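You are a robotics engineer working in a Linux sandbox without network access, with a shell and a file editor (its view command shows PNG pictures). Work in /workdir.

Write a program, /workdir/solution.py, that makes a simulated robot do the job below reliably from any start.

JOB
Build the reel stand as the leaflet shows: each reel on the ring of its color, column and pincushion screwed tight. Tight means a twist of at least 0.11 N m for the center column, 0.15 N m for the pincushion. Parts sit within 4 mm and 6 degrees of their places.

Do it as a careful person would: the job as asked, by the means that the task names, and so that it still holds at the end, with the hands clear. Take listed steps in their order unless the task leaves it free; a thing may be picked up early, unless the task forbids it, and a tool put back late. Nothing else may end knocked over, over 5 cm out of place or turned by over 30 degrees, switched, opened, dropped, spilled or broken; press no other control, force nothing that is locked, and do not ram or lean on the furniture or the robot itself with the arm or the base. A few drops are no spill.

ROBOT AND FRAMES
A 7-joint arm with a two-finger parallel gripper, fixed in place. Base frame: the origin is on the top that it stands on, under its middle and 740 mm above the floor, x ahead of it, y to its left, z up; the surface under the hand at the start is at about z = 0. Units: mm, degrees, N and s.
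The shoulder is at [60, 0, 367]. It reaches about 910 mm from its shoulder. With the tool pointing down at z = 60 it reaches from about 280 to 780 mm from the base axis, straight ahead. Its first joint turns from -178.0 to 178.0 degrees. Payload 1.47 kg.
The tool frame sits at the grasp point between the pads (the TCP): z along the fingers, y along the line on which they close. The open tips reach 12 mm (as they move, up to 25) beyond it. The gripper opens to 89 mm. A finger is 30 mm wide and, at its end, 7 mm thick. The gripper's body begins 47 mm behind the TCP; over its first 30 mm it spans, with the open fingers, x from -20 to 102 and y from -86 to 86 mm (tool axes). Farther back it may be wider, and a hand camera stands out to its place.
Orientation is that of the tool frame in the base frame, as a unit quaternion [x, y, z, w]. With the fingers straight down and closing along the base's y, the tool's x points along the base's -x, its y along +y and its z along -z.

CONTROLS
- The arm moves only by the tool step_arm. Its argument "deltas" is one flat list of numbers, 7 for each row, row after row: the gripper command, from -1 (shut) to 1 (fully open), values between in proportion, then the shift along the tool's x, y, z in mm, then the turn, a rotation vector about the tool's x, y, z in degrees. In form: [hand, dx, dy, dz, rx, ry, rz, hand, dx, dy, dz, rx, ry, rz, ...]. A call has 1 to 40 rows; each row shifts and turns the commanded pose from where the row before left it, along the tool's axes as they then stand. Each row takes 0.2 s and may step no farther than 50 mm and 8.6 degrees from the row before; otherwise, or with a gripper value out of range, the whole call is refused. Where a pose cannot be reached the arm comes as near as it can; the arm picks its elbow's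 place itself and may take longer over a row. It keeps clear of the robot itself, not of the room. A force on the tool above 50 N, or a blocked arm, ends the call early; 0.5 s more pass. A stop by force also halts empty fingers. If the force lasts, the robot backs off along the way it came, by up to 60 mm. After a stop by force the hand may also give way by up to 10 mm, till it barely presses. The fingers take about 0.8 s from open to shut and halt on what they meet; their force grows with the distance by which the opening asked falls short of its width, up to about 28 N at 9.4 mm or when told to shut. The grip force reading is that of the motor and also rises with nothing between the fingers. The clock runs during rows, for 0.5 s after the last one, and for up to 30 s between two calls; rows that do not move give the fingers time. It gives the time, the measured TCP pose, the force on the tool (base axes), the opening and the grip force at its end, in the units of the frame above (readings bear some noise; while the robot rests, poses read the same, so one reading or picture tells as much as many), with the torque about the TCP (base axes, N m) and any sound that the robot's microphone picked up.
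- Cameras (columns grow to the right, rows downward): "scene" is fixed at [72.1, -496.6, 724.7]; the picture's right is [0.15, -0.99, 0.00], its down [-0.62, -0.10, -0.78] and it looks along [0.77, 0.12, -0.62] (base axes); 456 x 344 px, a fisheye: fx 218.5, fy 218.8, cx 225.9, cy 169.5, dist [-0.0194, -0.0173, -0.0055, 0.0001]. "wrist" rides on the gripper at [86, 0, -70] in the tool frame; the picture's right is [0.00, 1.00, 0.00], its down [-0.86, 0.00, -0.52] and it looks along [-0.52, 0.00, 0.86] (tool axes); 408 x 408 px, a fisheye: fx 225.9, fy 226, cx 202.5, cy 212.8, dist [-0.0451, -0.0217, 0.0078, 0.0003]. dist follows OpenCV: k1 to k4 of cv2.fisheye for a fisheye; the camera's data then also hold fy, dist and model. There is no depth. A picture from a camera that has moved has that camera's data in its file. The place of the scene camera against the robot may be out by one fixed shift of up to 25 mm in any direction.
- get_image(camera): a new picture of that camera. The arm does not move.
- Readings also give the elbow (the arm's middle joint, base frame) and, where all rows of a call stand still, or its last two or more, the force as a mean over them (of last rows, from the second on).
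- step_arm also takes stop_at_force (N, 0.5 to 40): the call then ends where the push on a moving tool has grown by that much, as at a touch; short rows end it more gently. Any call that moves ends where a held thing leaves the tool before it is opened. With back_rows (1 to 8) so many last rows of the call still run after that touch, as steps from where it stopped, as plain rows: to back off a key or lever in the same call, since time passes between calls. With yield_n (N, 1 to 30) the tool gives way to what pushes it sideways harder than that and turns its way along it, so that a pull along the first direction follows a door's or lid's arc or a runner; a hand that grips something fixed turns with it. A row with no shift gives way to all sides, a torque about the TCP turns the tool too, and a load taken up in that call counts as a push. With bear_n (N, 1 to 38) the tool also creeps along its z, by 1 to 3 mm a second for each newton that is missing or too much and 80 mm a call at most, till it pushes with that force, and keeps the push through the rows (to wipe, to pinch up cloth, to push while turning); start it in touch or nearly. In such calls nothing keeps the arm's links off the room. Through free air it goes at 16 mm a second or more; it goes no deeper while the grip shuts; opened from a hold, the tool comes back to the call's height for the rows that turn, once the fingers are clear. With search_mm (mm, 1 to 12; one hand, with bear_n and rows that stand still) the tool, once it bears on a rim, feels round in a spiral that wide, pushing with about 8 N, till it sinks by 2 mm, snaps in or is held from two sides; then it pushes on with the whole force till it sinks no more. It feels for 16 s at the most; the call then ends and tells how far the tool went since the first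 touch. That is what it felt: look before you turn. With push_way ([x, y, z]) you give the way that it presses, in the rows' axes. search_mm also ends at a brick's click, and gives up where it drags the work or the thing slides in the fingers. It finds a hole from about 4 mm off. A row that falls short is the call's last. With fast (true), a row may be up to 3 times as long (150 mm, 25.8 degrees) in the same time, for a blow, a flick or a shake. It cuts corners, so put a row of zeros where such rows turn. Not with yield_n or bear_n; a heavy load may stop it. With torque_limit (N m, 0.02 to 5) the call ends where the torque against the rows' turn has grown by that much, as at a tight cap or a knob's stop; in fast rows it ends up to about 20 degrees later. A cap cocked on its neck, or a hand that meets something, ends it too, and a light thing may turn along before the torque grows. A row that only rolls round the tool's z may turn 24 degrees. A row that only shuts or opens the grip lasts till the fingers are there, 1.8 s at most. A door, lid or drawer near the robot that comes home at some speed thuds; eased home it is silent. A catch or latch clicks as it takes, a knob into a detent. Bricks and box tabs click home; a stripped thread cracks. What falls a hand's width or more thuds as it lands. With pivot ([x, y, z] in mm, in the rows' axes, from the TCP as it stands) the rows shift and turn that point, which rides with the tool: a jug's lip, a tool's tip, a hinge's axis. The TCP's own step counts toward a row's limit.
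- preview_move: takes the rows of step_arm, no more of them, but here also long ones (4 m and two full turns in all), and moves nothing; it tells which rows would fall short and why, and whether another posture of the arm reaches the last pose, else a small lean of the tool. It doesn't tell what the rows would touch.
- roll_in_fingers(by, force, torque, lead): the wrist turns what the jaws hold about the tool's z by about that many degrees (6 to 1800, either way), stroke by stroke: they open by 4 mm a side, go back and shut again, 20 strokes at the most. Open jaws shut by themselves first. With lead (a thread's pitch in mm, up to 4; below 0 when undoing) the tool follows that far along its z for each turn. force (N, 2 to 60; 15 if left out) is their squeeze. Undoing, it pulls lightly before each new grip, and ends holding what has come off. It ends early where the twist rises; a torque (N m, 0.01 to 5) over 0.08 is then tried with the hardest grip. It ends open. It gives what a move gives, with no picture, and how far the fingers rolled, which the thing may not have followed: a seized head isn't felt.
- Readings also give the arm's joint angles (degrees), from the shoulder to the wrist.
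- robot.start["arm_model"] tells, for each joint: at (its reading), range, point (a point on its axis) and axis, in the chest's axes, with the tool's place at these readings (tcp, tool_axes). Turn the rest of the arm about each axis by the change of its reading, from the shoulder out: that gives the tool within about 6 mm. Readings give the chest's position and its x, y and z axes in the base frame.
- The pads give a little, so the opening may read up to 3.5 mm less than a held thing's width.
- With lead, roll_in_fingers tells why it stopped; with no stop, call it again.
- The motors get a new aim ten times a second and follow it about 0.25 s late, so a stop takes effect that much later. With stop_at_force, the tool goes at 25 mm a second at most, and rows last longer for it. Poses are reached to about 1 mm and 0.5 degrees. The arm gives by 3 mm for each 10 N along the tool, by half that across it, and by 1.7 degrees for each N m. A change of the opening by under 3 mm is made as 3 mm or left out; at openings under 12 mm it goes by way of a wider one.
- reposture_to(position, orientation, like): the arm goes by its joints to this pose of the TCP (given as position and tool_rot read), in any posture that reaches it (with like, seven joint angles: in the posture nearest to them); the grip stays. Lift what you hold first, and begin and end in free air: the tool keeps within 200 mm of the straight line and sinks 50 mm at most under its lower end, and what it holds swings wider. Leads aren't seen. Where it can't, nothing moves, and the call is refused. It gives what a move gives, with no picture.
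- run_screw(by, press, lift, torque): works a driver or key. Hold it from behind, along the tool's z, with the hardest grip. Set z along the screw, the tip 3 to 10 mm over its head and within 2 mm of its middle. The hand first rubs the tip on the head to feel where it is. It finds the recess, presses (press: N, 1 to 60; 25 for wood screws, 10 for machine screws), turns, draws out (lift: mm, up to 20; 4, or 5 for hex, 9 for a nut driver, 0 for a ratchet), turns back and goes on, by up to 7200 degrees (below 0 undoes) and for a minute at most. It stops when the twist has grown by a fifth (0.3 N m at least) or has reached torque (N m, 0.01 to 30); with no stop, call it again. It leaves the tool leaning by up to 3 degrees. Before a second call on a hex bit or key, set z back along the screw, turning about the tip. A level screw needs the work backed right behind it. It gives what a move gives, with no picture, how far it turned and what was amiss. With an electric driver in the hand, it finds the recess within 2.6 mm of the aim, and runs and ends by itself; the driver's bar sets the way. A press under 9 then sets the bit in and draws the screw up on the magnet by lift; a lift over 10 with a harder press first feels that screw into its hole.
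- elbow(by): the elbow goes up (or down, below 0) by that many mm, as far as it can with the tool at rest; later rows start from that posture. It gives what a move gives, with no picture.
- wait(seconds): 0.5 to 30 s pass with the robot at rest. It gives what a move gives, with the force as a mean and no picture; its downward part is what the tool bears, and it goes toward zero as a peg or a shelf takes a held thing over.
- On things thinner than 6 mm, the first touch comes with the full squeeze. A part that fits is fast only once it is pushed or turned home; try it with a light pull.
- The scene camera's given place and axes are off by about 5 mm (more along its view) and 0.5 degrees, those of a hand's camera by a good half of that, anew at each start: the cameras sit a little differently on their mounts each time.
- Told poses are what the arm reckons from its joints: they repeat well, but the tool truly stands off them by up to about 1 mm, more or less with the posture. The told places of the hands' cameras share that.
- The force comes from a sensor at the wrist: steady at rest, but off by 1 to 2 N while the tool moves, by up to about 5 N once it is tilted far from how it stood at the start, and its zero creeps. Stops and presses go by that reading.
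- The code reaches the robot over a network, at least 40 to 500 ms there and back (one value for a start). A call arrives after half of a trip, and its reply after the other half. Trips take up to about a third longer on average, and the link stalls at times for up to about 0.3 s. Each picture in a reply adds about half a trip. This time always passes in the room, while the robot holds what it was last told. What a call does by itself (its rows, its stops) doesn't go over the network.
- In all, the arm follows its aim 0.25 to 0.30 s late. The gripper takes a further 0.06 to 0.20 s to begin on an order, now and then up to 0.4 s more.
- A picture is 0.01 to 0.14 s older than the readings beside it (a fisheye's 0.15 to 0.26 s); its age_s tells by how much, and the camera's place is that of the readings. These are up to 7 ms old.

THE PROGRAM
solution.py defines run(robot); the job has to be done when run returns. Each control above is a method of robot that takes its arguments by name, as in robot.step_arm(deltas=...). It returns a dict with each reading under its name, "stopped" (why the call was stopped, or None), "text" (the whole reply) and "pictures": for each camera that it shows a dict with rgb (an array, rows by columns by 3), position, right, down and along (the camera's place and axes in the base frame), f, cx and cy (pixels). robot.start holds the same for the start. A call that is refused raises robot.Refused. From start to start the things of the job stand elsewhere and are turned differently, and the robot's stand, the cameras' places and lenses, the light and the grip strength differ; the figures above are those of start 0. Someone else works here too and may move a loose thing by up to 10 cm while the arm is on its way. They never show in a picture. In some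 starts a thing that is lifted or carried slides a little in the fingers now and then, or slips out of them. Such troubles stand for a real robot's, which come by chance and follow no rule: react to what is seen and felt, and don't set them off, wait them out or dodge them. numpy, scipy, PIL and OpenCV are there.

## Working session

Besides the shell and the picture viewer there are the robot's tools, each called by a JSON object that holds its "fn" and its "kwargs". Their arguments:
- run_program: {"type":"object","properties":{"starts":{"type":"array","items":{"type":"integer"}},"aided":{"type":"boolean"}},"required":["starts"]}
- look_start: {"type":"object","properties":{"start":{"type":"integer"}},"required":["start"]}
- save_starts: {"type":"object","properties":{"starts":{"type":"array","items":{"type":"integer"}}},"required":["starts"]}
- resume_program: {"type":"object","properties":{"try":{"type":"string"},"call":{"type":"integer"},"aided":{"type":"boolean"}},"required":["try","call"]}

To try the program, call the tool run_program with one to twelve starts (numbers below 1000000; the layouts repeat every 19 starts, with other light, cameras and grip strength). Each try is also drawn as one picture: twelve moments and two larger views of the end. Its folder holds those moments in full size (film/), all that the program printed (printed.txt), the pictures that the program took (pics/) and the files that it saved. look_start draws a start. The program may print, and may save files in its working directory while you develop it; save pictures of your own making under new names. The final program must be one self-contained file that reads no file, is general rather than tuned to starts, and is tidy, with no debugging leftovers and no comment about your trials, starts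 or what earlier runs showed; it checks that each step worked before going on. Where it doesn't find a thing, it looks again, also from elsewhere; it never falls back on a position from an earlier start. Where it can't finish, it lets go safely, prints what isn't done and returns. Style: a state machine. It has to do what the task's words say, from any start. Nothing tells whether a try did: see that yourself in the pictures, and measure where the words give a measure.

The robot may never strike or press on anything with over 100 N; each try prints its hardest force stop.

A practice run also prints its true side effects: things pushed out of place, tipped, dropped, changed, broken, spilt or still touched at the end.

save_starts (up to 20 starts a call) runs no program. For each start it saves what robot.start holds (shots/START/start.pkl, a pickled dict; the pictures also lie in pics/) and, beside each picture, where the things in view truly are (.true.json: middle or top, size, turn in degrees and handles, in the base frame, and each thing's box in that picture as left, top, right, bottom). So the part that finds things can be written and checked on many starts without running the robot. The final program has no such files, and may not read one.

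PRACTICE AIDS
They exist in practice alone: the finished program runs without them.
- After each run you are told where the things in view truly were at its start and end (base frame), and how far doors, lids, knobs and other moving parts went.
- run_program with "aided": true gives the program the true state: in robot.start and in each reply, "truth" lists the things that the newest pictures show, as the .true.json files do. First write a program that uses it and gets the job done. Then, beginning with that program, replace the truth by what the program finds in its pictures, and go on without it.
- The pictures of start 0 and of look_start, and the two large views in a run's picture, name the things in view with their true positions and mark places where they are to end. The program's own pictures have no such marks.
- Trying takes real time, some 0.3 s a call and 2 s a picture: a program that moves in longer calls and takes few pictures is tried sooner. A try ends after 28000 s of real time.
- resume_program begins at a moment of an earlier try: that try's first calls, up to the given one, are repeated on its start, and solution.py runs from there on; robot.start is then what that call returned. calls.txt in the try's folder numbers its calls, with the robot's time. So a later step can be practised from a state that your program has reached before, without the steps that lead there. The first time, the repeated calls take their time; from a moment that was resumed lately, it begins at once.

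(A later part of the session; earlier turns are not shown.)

```bash
cd /workdir; ls; wc -l src/*.py; cat build.sh; cat src/a_head.py src/b_arm.py
```

```text
build.sh
dev
pics
runs
shots
solution.py
src
start0
tmp
  102 src/a_head.py
  139 src/b_arm.py
  118 src/c_view.py
  188 src/d_shape.py
   53 src/e_parts.py
  129 src/f_find.py
  314 src/g_room.py
  523 src/h_job.py
 1566 total
#!/bin/sh
cd /workdir; cat src/*.py > solution.py; [ "$1" = final ] || cat dev/hook.py >> solution.py; python3 -c "compile(open('solution.py').read(),'s','exec')"
"""Builds the reel stand with a 7-joint arm and its wrist camera.

The program is a state machine (class Job). Each round it looks at the stand, takes the first
step of the leaflet that is not done, finds and fetches that part, fits it, and checks the result.
Parts are found by fitting their outlines to pictures from several sides.
Units are mm, degrees, N and N m; the table top is z = 0.
"""
import cv2
import numpy as np
from scipy.optimize import least_squares
from scipy.spatial.transform import Rotation

UP = np.array([0.0, 0.0, 1.0])
CAMERA = np.array([86.0, 0.0, -70.0])       # wrist camera in the tool frame
CAMERA_FRAME = np.array([[0, 1, 0], [-0.857, 0, -0.515], [-0.515, 0, 0.857]]).T
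SIGHT = np.array([-0.47, 0.0, 0.883])       # its clearest line of sight, tool frame
SHOULDER = np.array([60.0, 0.0, 367.0])
FOLDED = 176.0                              # the elbow is not bent further than this
OPEN = 88.8                                 # widest opening of the fingers
CRUISE = 105.0                              # hand and load travel above this height
HIGH = 285.0                                # above all that stands on the table


class Trouble(Exception):
    """A step did not work out and may be tried again."""


# ---------------------------------------------------------------- geometry

def length(v):
    return np.linalg.norm(v, axis=-1)


def unit(v):
    v = np.asarray(v, float)
    return v / (length(v)[..., None] + 1e-12)


def heading(degrees):
    a = np.radians(degrees)
    return np.stack([np.cos(a), np.sin(a), 0 * a], -1)


def bearing(v):
    return np.degrees(np.arctan2(v[..., 1], v[..., 0]))


def angle(a, b):
    return np.degrees(np.arccos(np.clip((unit(a) * unit(b)).sum(-1), -1, 1)))


def turn(vector):
    """Rotation matrix of a rotation vector in degrees."""
    return Rotation.from_rotvec(vector, degrees=True).as_matrix()


def turn_between(a, b):
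    """Rotation vector, in the axes of a, that takes frame a to frame b."""
    return Rotation.from_matrix(np.swapaxes(a, -1, -2) @ b).as_rotvec(degrees=True)


def tipped(axis):
    """The least rotation that takes the vertical to this axis."""
    return turn(unit(np.cross(UP, axis) + [1e-9, 0, 0]) * angle(UP, axis)[..., None])


def tool_frame(yaw, lean):
    """Fingers down with the camera toward yaw, then leaned so that the camera rises."""
    return turn(np.multiply.outer(yaw, UP)) @ np.diag([1.0, -1, -1]) @ turn(np.multiply.outer(lean, [0, 1.0, 0]))


def combos(*axes):
    """All combinations of the given values, one per row."""
    return np.stack(np.meshgrid(*axes, indexing="ij"), -1).reshape(-1, len(axes)).astype(float)


def tip_reach(opening):
    """How far the finger tips reach beyond the TCP."""
    return np.sqrt(55.0 ** 2 - (35.5 - (OPEN - opening) / 2) ** 2) - 30.0


def hand_blocks(opening):
    """The hand as boxes in the tool frame: low and high corner of each, the fingers first."""
    half, tip = opening / 2, tip_reach(opening)
    blocks = []
    for side in (-1, 1):
        for x, inner, outer, back, front in ((15, half, half + 7, tip - 14, tip),
                                             (15, half, half + 12, tip - 39, tip - 14),
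                                             (14, half + 1, half + 27, tip - 60, tip - 39),
                                             (19, 20, max(half + 42, 62), -90, tip - 60)):
            blocks.append(((-x, min(side * inner, side * outer), back), (x, max(side * inner, side * outer), front)))
    return np.array(blocks + [((-20, -50, -77), (20, 50, -47)), ((-38, -54, -190), (38, 54, -72)),
                              ((66, -20, -100), (104, 20, -58)), ((38, -9, -180), (96, 9, -100)),
                              ((-76, -24, -140), (-38, 24, -85))], float)


def block_points(block, spacing):
    """Points on the faces of a box."""
    points = combos(*(np.linspace(a, b, int((b - a) / spacing) + 2) for a, b in block.T))
    return points[((points == block[0]) | (points == block[1])).any(1)]


# ---------------------------------------------------------------- the arm

class Chain:
    """Kinematics of the arm, for many poses at once."""

    def __init__(self, model):
        points = np.array([*model["point"], model["tcp"]], float)
        axes, tool = unit(model["axis"]), np.array(model["tool_axes"], float).T
        for j, reading in enumerate(model["at"]):
            back = turn(-reading * axes[j])
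            points[j + 1:] = (points[j + 1:] - points[j]) @ back.T + points[j]
            axes[j + 1:], tool = axes[j + 1:] @ back.T, back @ tool
        self.points, self.axes = points + SHOULDER * UP, axes
        self.tool = Rotation.from_matrix(tool).as_matrix()
        self.low, self.high = np.array(model["range"], float).T + np.outer([1, -1], [8, 8, 8, 0, 8, 8, 8])

    def forward(self, joints):
        """Joint points (the TCP last), joint axes and tool frame."""
        frame, points, axes = np.eye(3)[None], [np.tile(self.points[0], (len(joints), 1))], []
        for j, axis in enumerate(self.axes):
            frame = frame @ turn(joints[:, j, None] * axis)
            axes.append(frame @ axis)
            points.append(points[-1] + frame @ (self.points[j + 1] - self.points[j]))
        return np.stack(points, 1), np.stack(axes, 1), frame @ self.tool

    def step_toward(self, joints, places, frames, weights, free, drift=0.0):
        """One step of the free joints toward the poses. Weights tell how much a miss counts: along x, y and z,
        about them, and in the fold of the elbow. Returns the new joint angles and the misses."""
        points, axes, reached = self.forward(joints)
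        fold = np.minimum(FOLDED - joints[:, 3:4], 0)
        miss = np.hstack([places - points[:, 7], turn_between(np.eye(3), frames @ reached.swapaxes(1, 2)), fold]) * weights
        slope = np.concatenate([np.radians(np.cross(axes, points[:, 7:] - points[:, :7])), axes,
                                (fold[..., None] < 0) * np.eye(7)[:, 3:4]], 2) * np.outer(free, weights)
        drift = (2 - joints) * drift
        rest = miss - (drift[:, None] @ slope)[:, 0]
        step = drift + (slope @ np.linalg.solve(slope.swapaxes(1, 2) @ slope + 1e-3 * np.eye(7), rest[..., None]))[..., 0]
        return np.clip(joints + step / np.maximum(1, abs(step).max(1, keepdims=True) / 20), self.low, self.high), miss

    def inverse(self, places, frames, joints=None):
        """Joint angles near the given ones, or else with the elbow up, and whether they reach the poses.
        Where the elbow would fold too far, it swings out to the side."""
        fresh = joints is None
        if fresh:
            joints = np.tile([0.0, 15, 0, 125, 0, 40, 0], (len(places), 1))
            joints[:, 0] = bearing(places - 250 * frames[:, :, 2] - SHOULDER)
            joints[:, 6] = (joints[:, 0] - bearing(frames[:, :, 1]) + 90) % 360 - 180
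        for remaining in range(28 if fresh else 14, 0, -1):
            drift = np.array([0, 0, 0.3, 0, 0.1, 0, 0]) * (fresh and remaining > 6)
            joints, miss = self.step_toward(joints, places, frames, [0.2, 0.2, 0.2, 1, 1, 1, 0.5], np.ones(7), drift)
        return joints, (length(miss[:, :6]) < 0.3) & (joints[:, 3] < FOLDED + 3.5)

    def raised(self, joints, height):
        """These postures with the tool lifted to a height. It may tilt for that, but the wrist never flips over."""
        points, _, frames = self.forward(joints)
        places = np.maximum(points[:, 7], [-np.inf, -np.inf, height])
        for _ in range(8):
            joints = self.step_toward(joints, places, frames, [0.6, 0.6, 2, 1, 1, 1, 6], [1, 1, 0, 1, 0, 1, 0])[0]
        return joints


class Arm:
    """Moves the tool, and keeps track of the commanded pose that the rows build on."""

    def __init__(self, robot):
        self.robot, self.chain, self.hand = robot, Chain(robot.start["arm_model"]), 1.0
        self.read(robot.start)

    def read(self, reply, aim=None):
        self.place, self.frame = np.array(reply["position"], float), Rotation.from_quat(reply["tool_rot"]).as_matrix()
        self.joints, self.width = np.array(reply["joint angles"], float), reply["width"]
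        self.force, self.twist = np.array(reply["contact_force"], float), self.frame[:, 2] @ reply["wrist_torque"]
        self.stopped, self.aim = reply["stopped"], (self.place, self.frame)
        if aim is not None and not self.stopped and self.near(*aim):
            self.aim = (aim[0] + 0.3 * (self.place - aim[0]), aim[1] @ turn(0.3 * turn_between(aim[1], self.frame)))

    def near(self, place, frame):
        return length(place - self.place) < 2.5 and length(turn_between(frame, self.frame)) < 1.5

    def follow(self, poses, step=35.0, swing=8.0, **options):
        """Runs straight from pose to pose; true if nothing stopped the tool."""
        rows, (place, frame) = [], self.aim
        for goal, goal_frame in poses:
            spin = turn_between(frame, goal_frame)
            count = int(max(length(goal - place) / step, length(spin) / swing)) + 1
            shift = (goal - place) / count
            for _ in range(count):
                row = [self.hand, *(shift @ frame), *(spin / count)]
                place, frame = place + shift, frame @ turn(spin / count)
                rows.append((row, (place, frame)))
        for first in range(0, len(rows), 40):
            batch = rows[first:first + 40]
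            self.read(self.robot.step_arm(deltas=[float(x) for row, _ in batch for x in row], **options), batch[-1][1])
            if self.stopped or length(self.place - batch[-1][1][0]) > 25:
                return False
        return True

    def move(self, place, frame=None, step=35.0):
        """A straight move through free air."""
        frame = self.aim[1] if frame is None else frame
        for _ in range(3):
            self.follow([(place, frame)], step)
            if self.stopped:
                raise Trouble(f"the arm was stopped ({self.stopped})")
            if self.near(place, frame):
                return
        raise Trouble("the arm does not reach its goal")

    def rise(self, height, step=35.0):
        """Goes straight up to a height, or as near to it as the joints allow."""
        if height > self.place[2] + 2:
            self.follow([(self.aim[0] + (height - self.place[2]) * UP, self.aim[1])], step)
            if self.stopped:
                raise Trouble(f"the arm was stopped ({self.stopped})")

    def feel(self, place, force=3.0, step=2.0, frame=None):
        """A slow straight move that ends at a touch; true if it touched."""
        return not self.follow([(place, self.aim[1] if frame is None else frame)], step, stop_at_force=force)

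    def swing(self, postures):
        """Goes from posture to posture with all joints turning evenly."""
        points, _, frames = self.chain.forward(postures)
        for posture, place, frame in zip(postures, points[:, 7], frames):
            try:
                self.read(self.robot.reposture_to(position=place.tolist(), like=posture.tolist(),
                                                  orientation=Rotation.from_matrix(frame).as_quat().tolist()), (place, frame))
            except self.robot.Refused:
                self.move(place, frame)
            if self.stopped:
                raise Trouble(f"the arm was stopped ({self.stopped})")

    def rest(self, rows=1):
        self.read(self.robot.step_arm(deltas=[self.hand, 0, 0, 0, 0, 0, 0] * rows), self.aim)

    def grip(self, opening):
        self.hand = float(np.clip(2 * opening / OPEN - 1, -1, 1))
        self.rest(1)
        self.rest(2)
```

```bash
cd /workdir; cat src/c_view.py src/d_shape.py src/e_parts.py
```

```text
# ---------------------------------------------------------------- pictures

RED, GREEN, BLUE, BRASS, BROWN, PALE, DARK, WHITE, TABLE, PAPER = range(1, 11)


def sample(image, pixels):
    """Values of an image at pixel positions of any array shape; zero outside it."""
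    flat = pixels.reshape(-1, 2)
    padded = np.zeros((len(flat) // 1024 + 1, 1024, 2), np.float32)
    padded.reshape(-1, 2)[:len(flat)] = flat
    values = cv2.remap(image, padded, None, cv2.INTER_LINEAR)
    return values.reshape(-1, *image.shape[2:])[:len(flat)].reshape(pixels.shape[:-1] + image.shape[2:])


def blur(image, sigma):
    return cv2.GaussianBlur(image, (0, 0), sigma)


def ramp(value, zero, one):
    return np.clip((value - zero) / (one - zero), 0, 1)


class View:
    """One picture of the wrist camera: its geometry, its colour tones and its edges."""

    def __init__(self, picture, opening, mount):
        self.told = np.array(picture["position"], float)
        self.told_frame = Rotation.from_matrix(np.array([picture[k] for k in ("right", "down", "along")]).T).as_matrix()
        self.focal, self.middle = np.array([picture["f"], picture["fy"]]), np.array([picture["cx"], picture["cy"]])
        self.bend = [*picture["dist"][::-1], 1.0]
        self.rgb = picture["rgb"].astype(np.float32)
        self.remount(mount)
        self.usable = self.unblocked(opening, mount)
        smooth = blur(self.rgb, 0.8)
        grey = smooth.mean(2, keepdims=True)
        smooth, level = grey + 2 * (smooth - grey), blur(grey, 3)[..., None] + 12
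        self.slope_x, self.slope_y = (np.gradient(smooth, axis=k) / level for k in (1, 0))
        xx, yy, xy = ((a * b).mean(2) for a, b in ((self.slope_x,) * 2, (self.slope_y,) * 2, (self.slope_x, self.slope_y)))
        self.grain = np.dstack([xx - yy, 2 * xy]) * (self.usable / (xx + yy + 0.035 ** 2))[..., None]
        self.soft_grain, self.tones = blur(self.grain, 1.0), self.find_tones()

    def find_tones(self):
        """How well each pixel matches each tone, with the table top as the white balance."""
        logs = np.log(blur(self.rgb, 0.6) + 4)
        u, v, grey = logs[..., 0] - logs[..., 1] - 0.135, logs[..., 2] - logs[..., 1] + 0.24, np.exp(logs.mean(2))
        table = (np.hypot(u, v) < 0.1) & (self.usable > 0)
        blue = logs[..., 2] - np.log(130)
        if table.sum() > 3000:
            u, v, blue = (layer - np.median(layer[table]) for layer in (u, v, blue))
        red, brass = ramp(u + v / 2, 0.26, 0.42), ramp(-u - v, 0.05, 0.25) * ramp(u, -0.1, 0)
        glare = ramp(self.rgb[..., 0], 238, 250) * ramp(v, 0.19, 0.15)
        tones = {RED: red, GREEN: ramp(u, -0.1, -0.28) * ramp(v, 0.12, 0) * (1 - glare), BLUE: ramp(v - u / 2, 0.34, 0.46),
                 BRASS: brass, BROWN: ramp(u, 0.01, 0.08) * (1 - red) * (1 - brass), DARK: ramp(grey / blur(grey, 4), 0.8, 0.5),
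                 PALE: np.maximum(ramp(np.hypot(u - 0.07, (v + 0.1) / 1.6), 0.17, 0.09), glare),
                 TABLE: np.maximum(ramp(np.hypot(u, v / 1.4), 0.12, 0.08), glare),
                 PAPER: np.maximum(ramp(np.hypot(u + 0.1, v - 0.2), 0.15, 0.1), ramp(self.rgb[..., 2], 220, 235)) * ramp(blue, -0.12, 0),
                 WHITE: ramp(np.hypot(u + 0.1, v - 0.2), 0.15, 0.08) * ramp(grey, 50, 85) * (1 - glare)}
        return {tone: (match * self.usable).astype(np.float32) for tone, match in tones.items()}

    def remount(self, mount):
        """Corrects the told pose by the camera's shift and turn on its mount."""
        self.eye, self.frame = self.told + self.told_frame @ mount[:3], self.told_frame @ turn(mount[3:])

    def offsets(self):
        return (np.dstack(np.indices(self.rgb.shape[:2])[::-1]) - self.middle) / self.focal

    def unblocked(self, opening, mount):
        """Where the picture shows neither the hand nor the rim of the lens."""
        mask = (length(self.offsets()) < 1.02).astype(np.float32)
        for block in hand_blocks(opening)[:10]:
            rays = ((block_points(block, 10) - CAMERA) @ CAMERA_FRAME - mount[:3]) @ turn(mount[3:])
            cv2.fillConvexPoly(mask, cv2.convexHull(self.lens(rays).round().astype(np.int32)), 0.0)
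        return cv2.erode(mask, np.ones((5, 5)), borderValue=0)

    def cut_out(self, screens):
        """Makes the view blind where it shows one of these boxes."""
        offsets, thetas = self.offsets(), np.linspace(0, 1.4, 50)
        theta = np.interp(length(offsets), thetas * np.polyval(self.bend, thetas ** 2), thetas)[..., None]
        far = self.eye + 1500 * np.dstack([unit(offsets) * np.sin(theta), np.cos(theta)]) @ self.frame.T
        hidden = cv2.dilate(np.any([screen.hides(far, self.eye) for screen in screens], 0).astype(np.uint8), np.ones((3, 3)))
        for layer in (self.usable, self.grain, self.soft_grain, *self.tones.values()):
            layer[hidden > 0] = 0
        return self

    def pixels(self, points):
        return self.lens((points - self.eye) @ self.frame)

    def lens(self, rays):
        off = np.hypot(rays[..., 0], rays[..., 1]) + 1e-9
        theta = np.minimum(np.arctan2(off, rays[..., 2]), 1.4)
        return rays[..., :2] * (theta * np.polyval(self.bend, theta ** 2) / off)[..., None] * self.focal + self.middle

    def shows(self, points):
        return sample(self.usable, self.pixels(points)) > 0.9

    def trace(self, points, tangents):
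        """Pixels of points on a curve, and the curve's normals in the picture."""
        pixels = self.pixels(points)
        return pixels, unit(self.pixels(points + 0.1 * tangents) - pixels)[..., ::-1] * [1, -1]

    def pixel_rates(self, points):
        """How the pixels of these points move for a step along x, y and z."""
        return self.pixels(points[..., None, :] + 0.5 * np.eye(3)) - self.pixels(points[..., None, :] - 0.5 * np.eye(3))

    def nearest_edges(self, pixels, normals, reach):
        """Offsets along the normals to the edges near these pixels, and a weight for each."""
        steps = np.arange(-reach - 2, reach + 2.1, 0.5)
        spots = pixels[:, None] + steps[:, None] * normals[:, None]
        sx, sy, nx, ny = sample(self.slope_x, spots), sample(self.slope_y, spots), *normals.T[:, :, None, None]
        across, along = length(sx * nx + sy * ny), length(sx * ny - sy * nx)
        strength = np.maximum(across - 0.7 * along, 0) * sample(self.usable, spots)
        crest = (across >= np.roll(across, 1, 1)) & (across >= np.roll(across, -1, 1)) & (abs(steps) <= reach)
        best = (crest * np.sqrt(strength) * np.exp(-(steps / reach) ** 2)).argmax(1)[:, None]
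        peak = np.take_along_axis(strength * crest, best, 1)
        hump = np.maximum(strength - 0.6 * peak, 0) * (abs(steps - steps[best]) < 1.6) + 1e-9
        return (hump * steps).sum(1) / hump.sum(1), peak[:, 0] ** 2 / (peak[:, 0] ** 2 + 0.07 ** 2)


# ---------------------------------------------------------------- shapes

class Shape:
    """A turned part. Its profile runs from the middle of the bottom to the middle of the top, as rows of
    radius, height and the tone of the face that begins there. Discs are flat marks: x, y, height, radius, tone.
    The cue is the spot that shows best: tone, place and size. Rests are the ways it may lie: tilt, number of
    directions and heights of what it may lie on. A match above sure needs no second guess. Fold tells how often
    its marks repeat in one turn."""

    def __init__(self, name, profile, cue, rests, sure, discs=(), fold=0):
        self.name, self.cue, self.rests, self.sure, self.fold = name, cue, rests, sure, fold
        corners, tones = np.array([row[:2] for row in profile], float), [row[2] for row in profile]
        self.corners, (self.radius, self.height) = corners, corners.max(0)
        runs = np.diff(corners, axis=0)
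        normals = unit(runs[:, ::-1] * [1, -1])
        rims, sides, spots = [], [], []
        for k, (radius, height) in enumerate(corners[:-1]):
            if radius > 0:
                ways = self.around(radius)
                sharp = angle(normals[k - 1], normals[k]) > 50 or tones[k - 1] != tones[k]
                rims += [(radius * w + height * UP, np.cross(UP, w), *(n[0] * w + n[1] * UP for n in normals[k - 1:k + 1]),
                          sharp * UP) for w in ways]
            count = int(abs(runs[k, 1]) / 3.5)
            sides += [(*(corners[k] + runs[k] * (i + 0.5) / count), *normals[k]) for i in range(count)]
            count = int(length(runs[k]) / 9) + 1
            for r, h in corners[k] + np.outer((np.arange(count) + 0.5) / count, runs[k]) if tones[k] else ():
                spots += [(r * w + h * UP, normals[k, 0] * w + normals[k, 1] * UP, tones[k]) for w in self.around(r / 2.5)]
        for x, y, height, radius, tone in discs:
            centre = np.array([x, y, height])
            rims += [(centre + radius * w, np.cross(UP, w), UP, UP, UP) for w in self.around(radius)]
            spots += [(centre + share * radius * w, UP, tone) for w in self.around(radius / 2.5) for share in (0.5, 0.87) if tone]
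        self.rims, self.sides = np.array(rims), np.array(sides).reshape(-1, 4)
        self.spots, self.spot_tones = np.array([s[:2] for s in spots]), np.array([s[2] for s in spots])
        section = np.vstack([corners, corners[::-1] * [-1, 1]]).astype(np.float32)
        self.gaps = np.array([[-cv2.pointPolygonTest(section, (r, h), True) for r in np.arange(0, self.radius + 20, 0.5)]
                              for h in np.arange(-20, self.height + 20, 0.5)], np.float32)

    @staticmethod
    def around(radius):
        return heading(np.linspace(0, 360, int(np.clip(1.8 * radius, 10, 60)), endpoint=False))

    def gap(self, points):
        """Distance of points (own frame) from the surface, below zero inside."""
        at = np.stack([np.hypot(points[..., 0], points[..., 1]), points[..., 2] + 20], -1)
        near = np.clip(at, 0, (np.array(self.gaps.shape[::-1]) - 1.01) / 2)
        return sample(self.gaps, 2 * near) + length(at - near)

    def outline(self, eye):
        """Points and tangents of the edges that face an eye (all in the own frame)."""
        points, tangents, before, after, sharp = self.rims.swapaxes(0, 1)
        first, second = (((eye - points) * n).sum(1) > 0 for n in (before, after))
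        keep = (first != second) | (first & (sharp[:, 2] > 0))
        points, tangents = [points[keep]], [tangents[keep]]
        r, h, outward, upward = self.sides.T
        cosine = (r - upward * (eye[2] - h) / outward) / (np.hypot(*eye[:2]) + 1e-9)
        r, h, outward, upward, cosine = np.c_[self.sides, cosine][abs(cosine) < 1].T[..., None]
        for side in (-1, 1):
            ways = heading(bearing(eye) + side * np.degrees(np.arccos(cosine[:, 0])))
            points.append(r * ways + h * UP)
            tangents.append(outward * UP - upward * ways)
        return np.vstack(points), np.vstack(tangents)


class Body:
    """A shape at a pose: place is the middle of its bottom, the frame's z its axis."""

    def __init__(self, shape, place, frame=np.eye(3)):
        self.shape, self.place, self.frame, self.axis = shape, np.array(place, float), frame, frame[:, 2]
        self.middle, self.top = self.at(shape.height / 2), self.at(shape.height)
        self.tilt, self.reach = angle(self.axis, UP), np.hypot(shape.radius, shape.height / 2)
        self.lowest = self.place[2] + (shape.corners @ [-np.hypot(*self.axis[:2]), self.axis[2]]).min()

    def at(self, height):
        return self.place + height * self.axis

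    def moved(self, shift, spin=np.zeros(3)):
        frame = turn(spin) @ self.frame
        return Body(self.shape, self.middle + shift - self.shape.height / 2 * frame[:, 2], frame)

    def within(self, place, frame):
        """This body's pose in the axes of another frame."""
        return Body(self.shape, (self.place - place) @ frame, frame.T @ self.frame)

    def carried(self, place, frame):
        """The reverse of within."""
        return Body(self.shape, place + frame @ self.place, frame @ self.frame)

    def gap(self, points):
        return self.shape.gap((points - self.place) @ self.frame)

    def hides(self, points, eye):
        """Which points this body covers as seen from an eye."""
        rays, reach = unit(eye - points), self.reach
        closest = ((self.middle - points) * rays).sum(1)
        hidden = (length(points + closest[:, None] * rays - self.middle) < reach) & (closest > -reach)
        steps = np.maximum(closest[hidden, None] - reach, 1.0) + np.arange(0, 2 * reach, 3.0)
        hidden[hidden] = (self.gap(points[hidden, None] + steps[..., None] * rays[hidden, None]) < -0.3).any(1)
        return hidden

    def in_sight(self, view, points, others):
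        keep = view.shows(points)
        for body in (self, *others):
            keep[keep] = ~body.hides(points[keep], view.eye)
        return keep

    def outline(self, view, others=()):
        """Points and tangents of the edges that a view should show."""
        points, tangents = (p @ self.frame.T for p in self.shape.outline((view.eye - self.place) @ self.frame))
        keep = self.in_sight(view, points + self.place, others)
        return points[keep] + self.place, tangents[keep]

    def surface(self, view, others=()):
        """Points and tones of the faces that a view should show."""
        points, normals = self.shape.spots.swapaxes(0, 1) @ self.frame.T
        points = points + self.place
        keep = (unit(view.eye - points) * normals).sum(1) > 0.25
        keep[keep] = self.in_sight(view, points[keep], others)
        return points[keep], self.shape.spot_tones[keep]


class Stand:
    """The foot and the parts on it, seen and moved as one body."""

    def __init__(self, parts):
        self.parts, self.foot, self.shape, self.middle = parts, parts[0], parts[0].shape, parts[0].middle

    def moved(self, shift, spin=np.zeros(3)):
        rotation = turn(spin)
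        return Stand([Body(p.shape, self.middle + shift + rotation @ (p.place - self.middle), rotation @ p.frame)
                      for p in self.parts])

    def gather(self, method, view, others):
        found = [method(p, view, [b for b in (*self.parts, *others) if b is not p]) for p in self.parts]
        return [np.concatenate(column) for column in zip(*found)]

    def outline(self, view, others=()):
        return self.gather(Body.outline, view, others)

    def surface(self, view, others=()):
        return self.gather(Body.surface, view, others)


def fit(body, views, slack, others=(), reaches=(5, 3, 2, 2), axes=np.eye(3)):
    """Shifts and turns a body till its outline lies on the edges in the views. Slack tells how far it may
    well go: three shifts and three turns, along the given axes."""
    start, total, scale = body, np.zeros(6), np.kron(np.eye(2), axes) * slack
    for reach in reaches:
        rates, offsets, weights = [], [], []
        for view in views:
            points, tangents = body.outline(view, others)
            pixels, normals = view.trace(points, tangents)
            offset, weight = view.nearest_edges(pixels, normals, reach)
            rate = (view.pixel_rates(points) * normals[:, None]).sum(2)
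            rates.append(np.hstack([rate, np.radians(np.cross(points - body.middle, rate))]) @ scale)
            offsets.append(offset)
            weights.append(weight)
        rates, offsets, weights, step = np.vstack(rates), np.hstack(offsets), np.hstack(weights), np.zeros(6)
        for width in (reach, reach / 2, reach / 3, reach / 4):
            trust = rates.T * weights / (1 + ((offsets - rates @ step) / width) ** 2)
            step = np.linalg.solve(trust @ rates + np.eye(6), trust @ offsets - total)
        total += step
        body = start.moved(*(scale @ total).reshape(2, 3))
    return body


def calibrate(foot, views, mount):
    """Finds how the camera sits on its mount, and the foot's pose, from views of the foot from several sides."""
    for reach in (9, 6, 3, 2):
        edges = []
        for view in views:
            points, tangents = foot.outline(view)
            flat = (points[:, 2] > foot.top[2] - 0.5) & (length(points - foot.top) < 70)
            pixels, normals = view.trace(points[flat], tangents[flat])
            offset, weight = view.nearest_edges(pixels, normals, reach)
            edges.append((points[flat] - foot.place, pixels + offset[:, None] * normals, normals * weight[:, None]))

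        def misses(x):
            found = [x[:6] / [4, 4, 4, 1, 1, 1]]
            for view, (points, pixels, normals) in zip(views, edges):
                view.remount(x[:6])
                found.append(((view.pixels(foot.place + [*x[6:8], 0] + points @ turn(x[8] * UP).T) - pixels) * normals).sum(1))
            return np.hstack(found)

        x = least_squares(misses, np.r_[mount, 0, 0, 0], loss="soft_l1", f_scale=reach / 6, diff_step=None).x
        mount, foot, error = x[:6], foot.moved([*x[6:8], 0], x[8] * UP), np.median(abs(misses(x)))
    return mount, foot, error


# ---------------------------------------------------------------- the parts

RINGS = {GREEN: 41 * heading(0), RED: 41 * heading(120), BLUE: 41 * heading(240)}       # in the foot's frame
PEG = 65 * heading(180)
DECK = 26.2                                 # height of the foot's top
LEVELS = (0, 8, DECK)                       # table, board, foot

FOOT = Shape("foot", [(0, 0, 0), (83, 0, 0), (86, 4, 0), (84, 13, 0), (78.5, DECK, 0), (0, DECK, 0)],
             (GREEN, RINGS[GREEN] + DECK * UP, 12), [(0, 48, [0])], 0.8,
             [(*at[:2], DECK, 22.4, tone) for tone, at in RINGS.items()], fold=1)
COLUMN = Shape("centre column", [(0, 0, BROWN), (12.9, 0, BROWN), (12.9, 13, BROWN), (11.6, 16, BROWN), (12.4, 22, BROWN),
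                                 (12, 47, BROWN), (11, 54, BROWN), (12.9, 57.5, BROWN), (12.9, 61.5, BROWN),
                                 (3.3, 61.5, BRASS), (3.3, 90, BRASS), (0, 90, 0)],
               (BRASS, 76 * UP, 4), [(90, 40, LEVELS), (0, 1, LEVELS), (78, 30, [0]), (101, 30, [0])], 0.7)
ROD = Shape("rod", [(0, 0, BRASS), (2, 0, BRASS), (3, 2, BRASS), (3, 85, BRASS), (2, 87, BRASS), (0, 87, 0)],
            (BRASS, 44 * UP, 3), [(0, 1, [9]), (90, 60, LEVELS), (83, 60, [0]), (70, 60, [0])], 0.42)
REELS = {tone: Shape(f"{name} reel", [(0, 0, DARK), (5.1, 0, PALE), (17.2, 0, 0), (17.2, 3.5, 0), (16.4, 3.5, tone),
                                      (16.4, 42.5, 0), (17.2, 42.5, 0), (17.2, 46, PALE), (5.1, 46, DARK), (0, 46, 0)],
                     (tone, 23 * UP, 9), [(0, 1, LEVELS), (90, 24, LEVELS), (15, 8, [0]), (35, 12, [0]), (55, 16, [0]), (76, 20, [0])], 0.75)
         for tone, name in ((GREEN, "green"), (RED, "red"), (BLUE, "blue"))}
THIMBLE = Shape("thimble", [(0, 0, 0), (9.8, 0, 0), (9, 3, 0), (7.7, 18, WHITE), (5.5, 21, WHITE), (0, 22, 0)],
                (WHITE, 20 * UP, 4), [(0, 1, LEVELS), (96, 16, LEVELS), (22, 8, [0])], 0.63)
PLATE = Shape("top plate", [(0, 0, BROWN), (52.3, 0, BROWN), (52.3, 6, BROWN), (16.7, 6, BROWN), (16.7, 18, BROWN),
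                            (4.4, 18, DARK), (0, 18, 0)],
              (DARK, 6 * UP, 3), [(0, 8, (17, 8, 0)), (12, 12, (0, 8)), (25, 16, (0, 8))], 0.75,
              [(*at[:2], 6, 4.4, 0) for at in RINGS.values()], fold=3)
CUSHION = Shape("pincushion", [(0, 0, BROWN), (25.3, 0, BROWN), (25.8, 13, RED), (28, 22, RED), (26, 31, RED),
                               (19, 39, RED), (5.8, 44, GREEN), (0, 45, 0)],
                (RED, 26 * UP, 14), [(0, 1, LEVELS)] + [(tilt, 18, (0, 8)) for tilt in (20, 40, 65, 90, 120)], 0.8)


class Step:
    """One part of the leaflet and how it is put on. Its bottom meets the stand at the height entry and ends at
    the height home, over spot. It is gripped at one of the heights grips, where it is width wide, with the hand
    leaning against its axis by lean at most. A screwed part rests on its thread at the height rest."""

    def __init__(self, name, shape, spot, entry, home, grips, width, lean, rest=None, lead=0.0, tight=0.0):
        self.name, self.shape, self.spot, self.entry, self.home = name, shape, spot, entry, home
        self.grips, self.width, self.lean = grips, width, lean
        self.rest, self.lead, self.tight = rest or home, lead, tight
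        self.failures, self.pickups, self.twist = 0, 0, 0.0


def leaflet_steps():
    middle = np.zeros(3)
    return [Step("centre column", COLUMN, middle, 41, DECK, (52, 42, 32), 25.5, 0, rest=30, lead=1.5, tight=0.11),
            *(Step(f"rod for the {REELS[tone].name}", ROD, at, DECK, 10, (72, 80), 6.1, 90) for tone, at in RINGS.items()),
            *(Step(REELS[tone].name, REELS[tone], at, 97, DECK, (40, 30, 48), 33.4, 30) for tone, at in RINGS.items()),
            Step("thimble", THIMBLE, PEG, 41, DECK, (30, 22), 17.9, 45),
            Step("top plate", PLATE, middle, 116, 86, (32.5,), 33.8, 0),
            Step("pincushion", CUSHION, middle, 116, 104, (28, 20), 55.1, 0, rest=111.5, lead=1.25, tight=0.15)]
```

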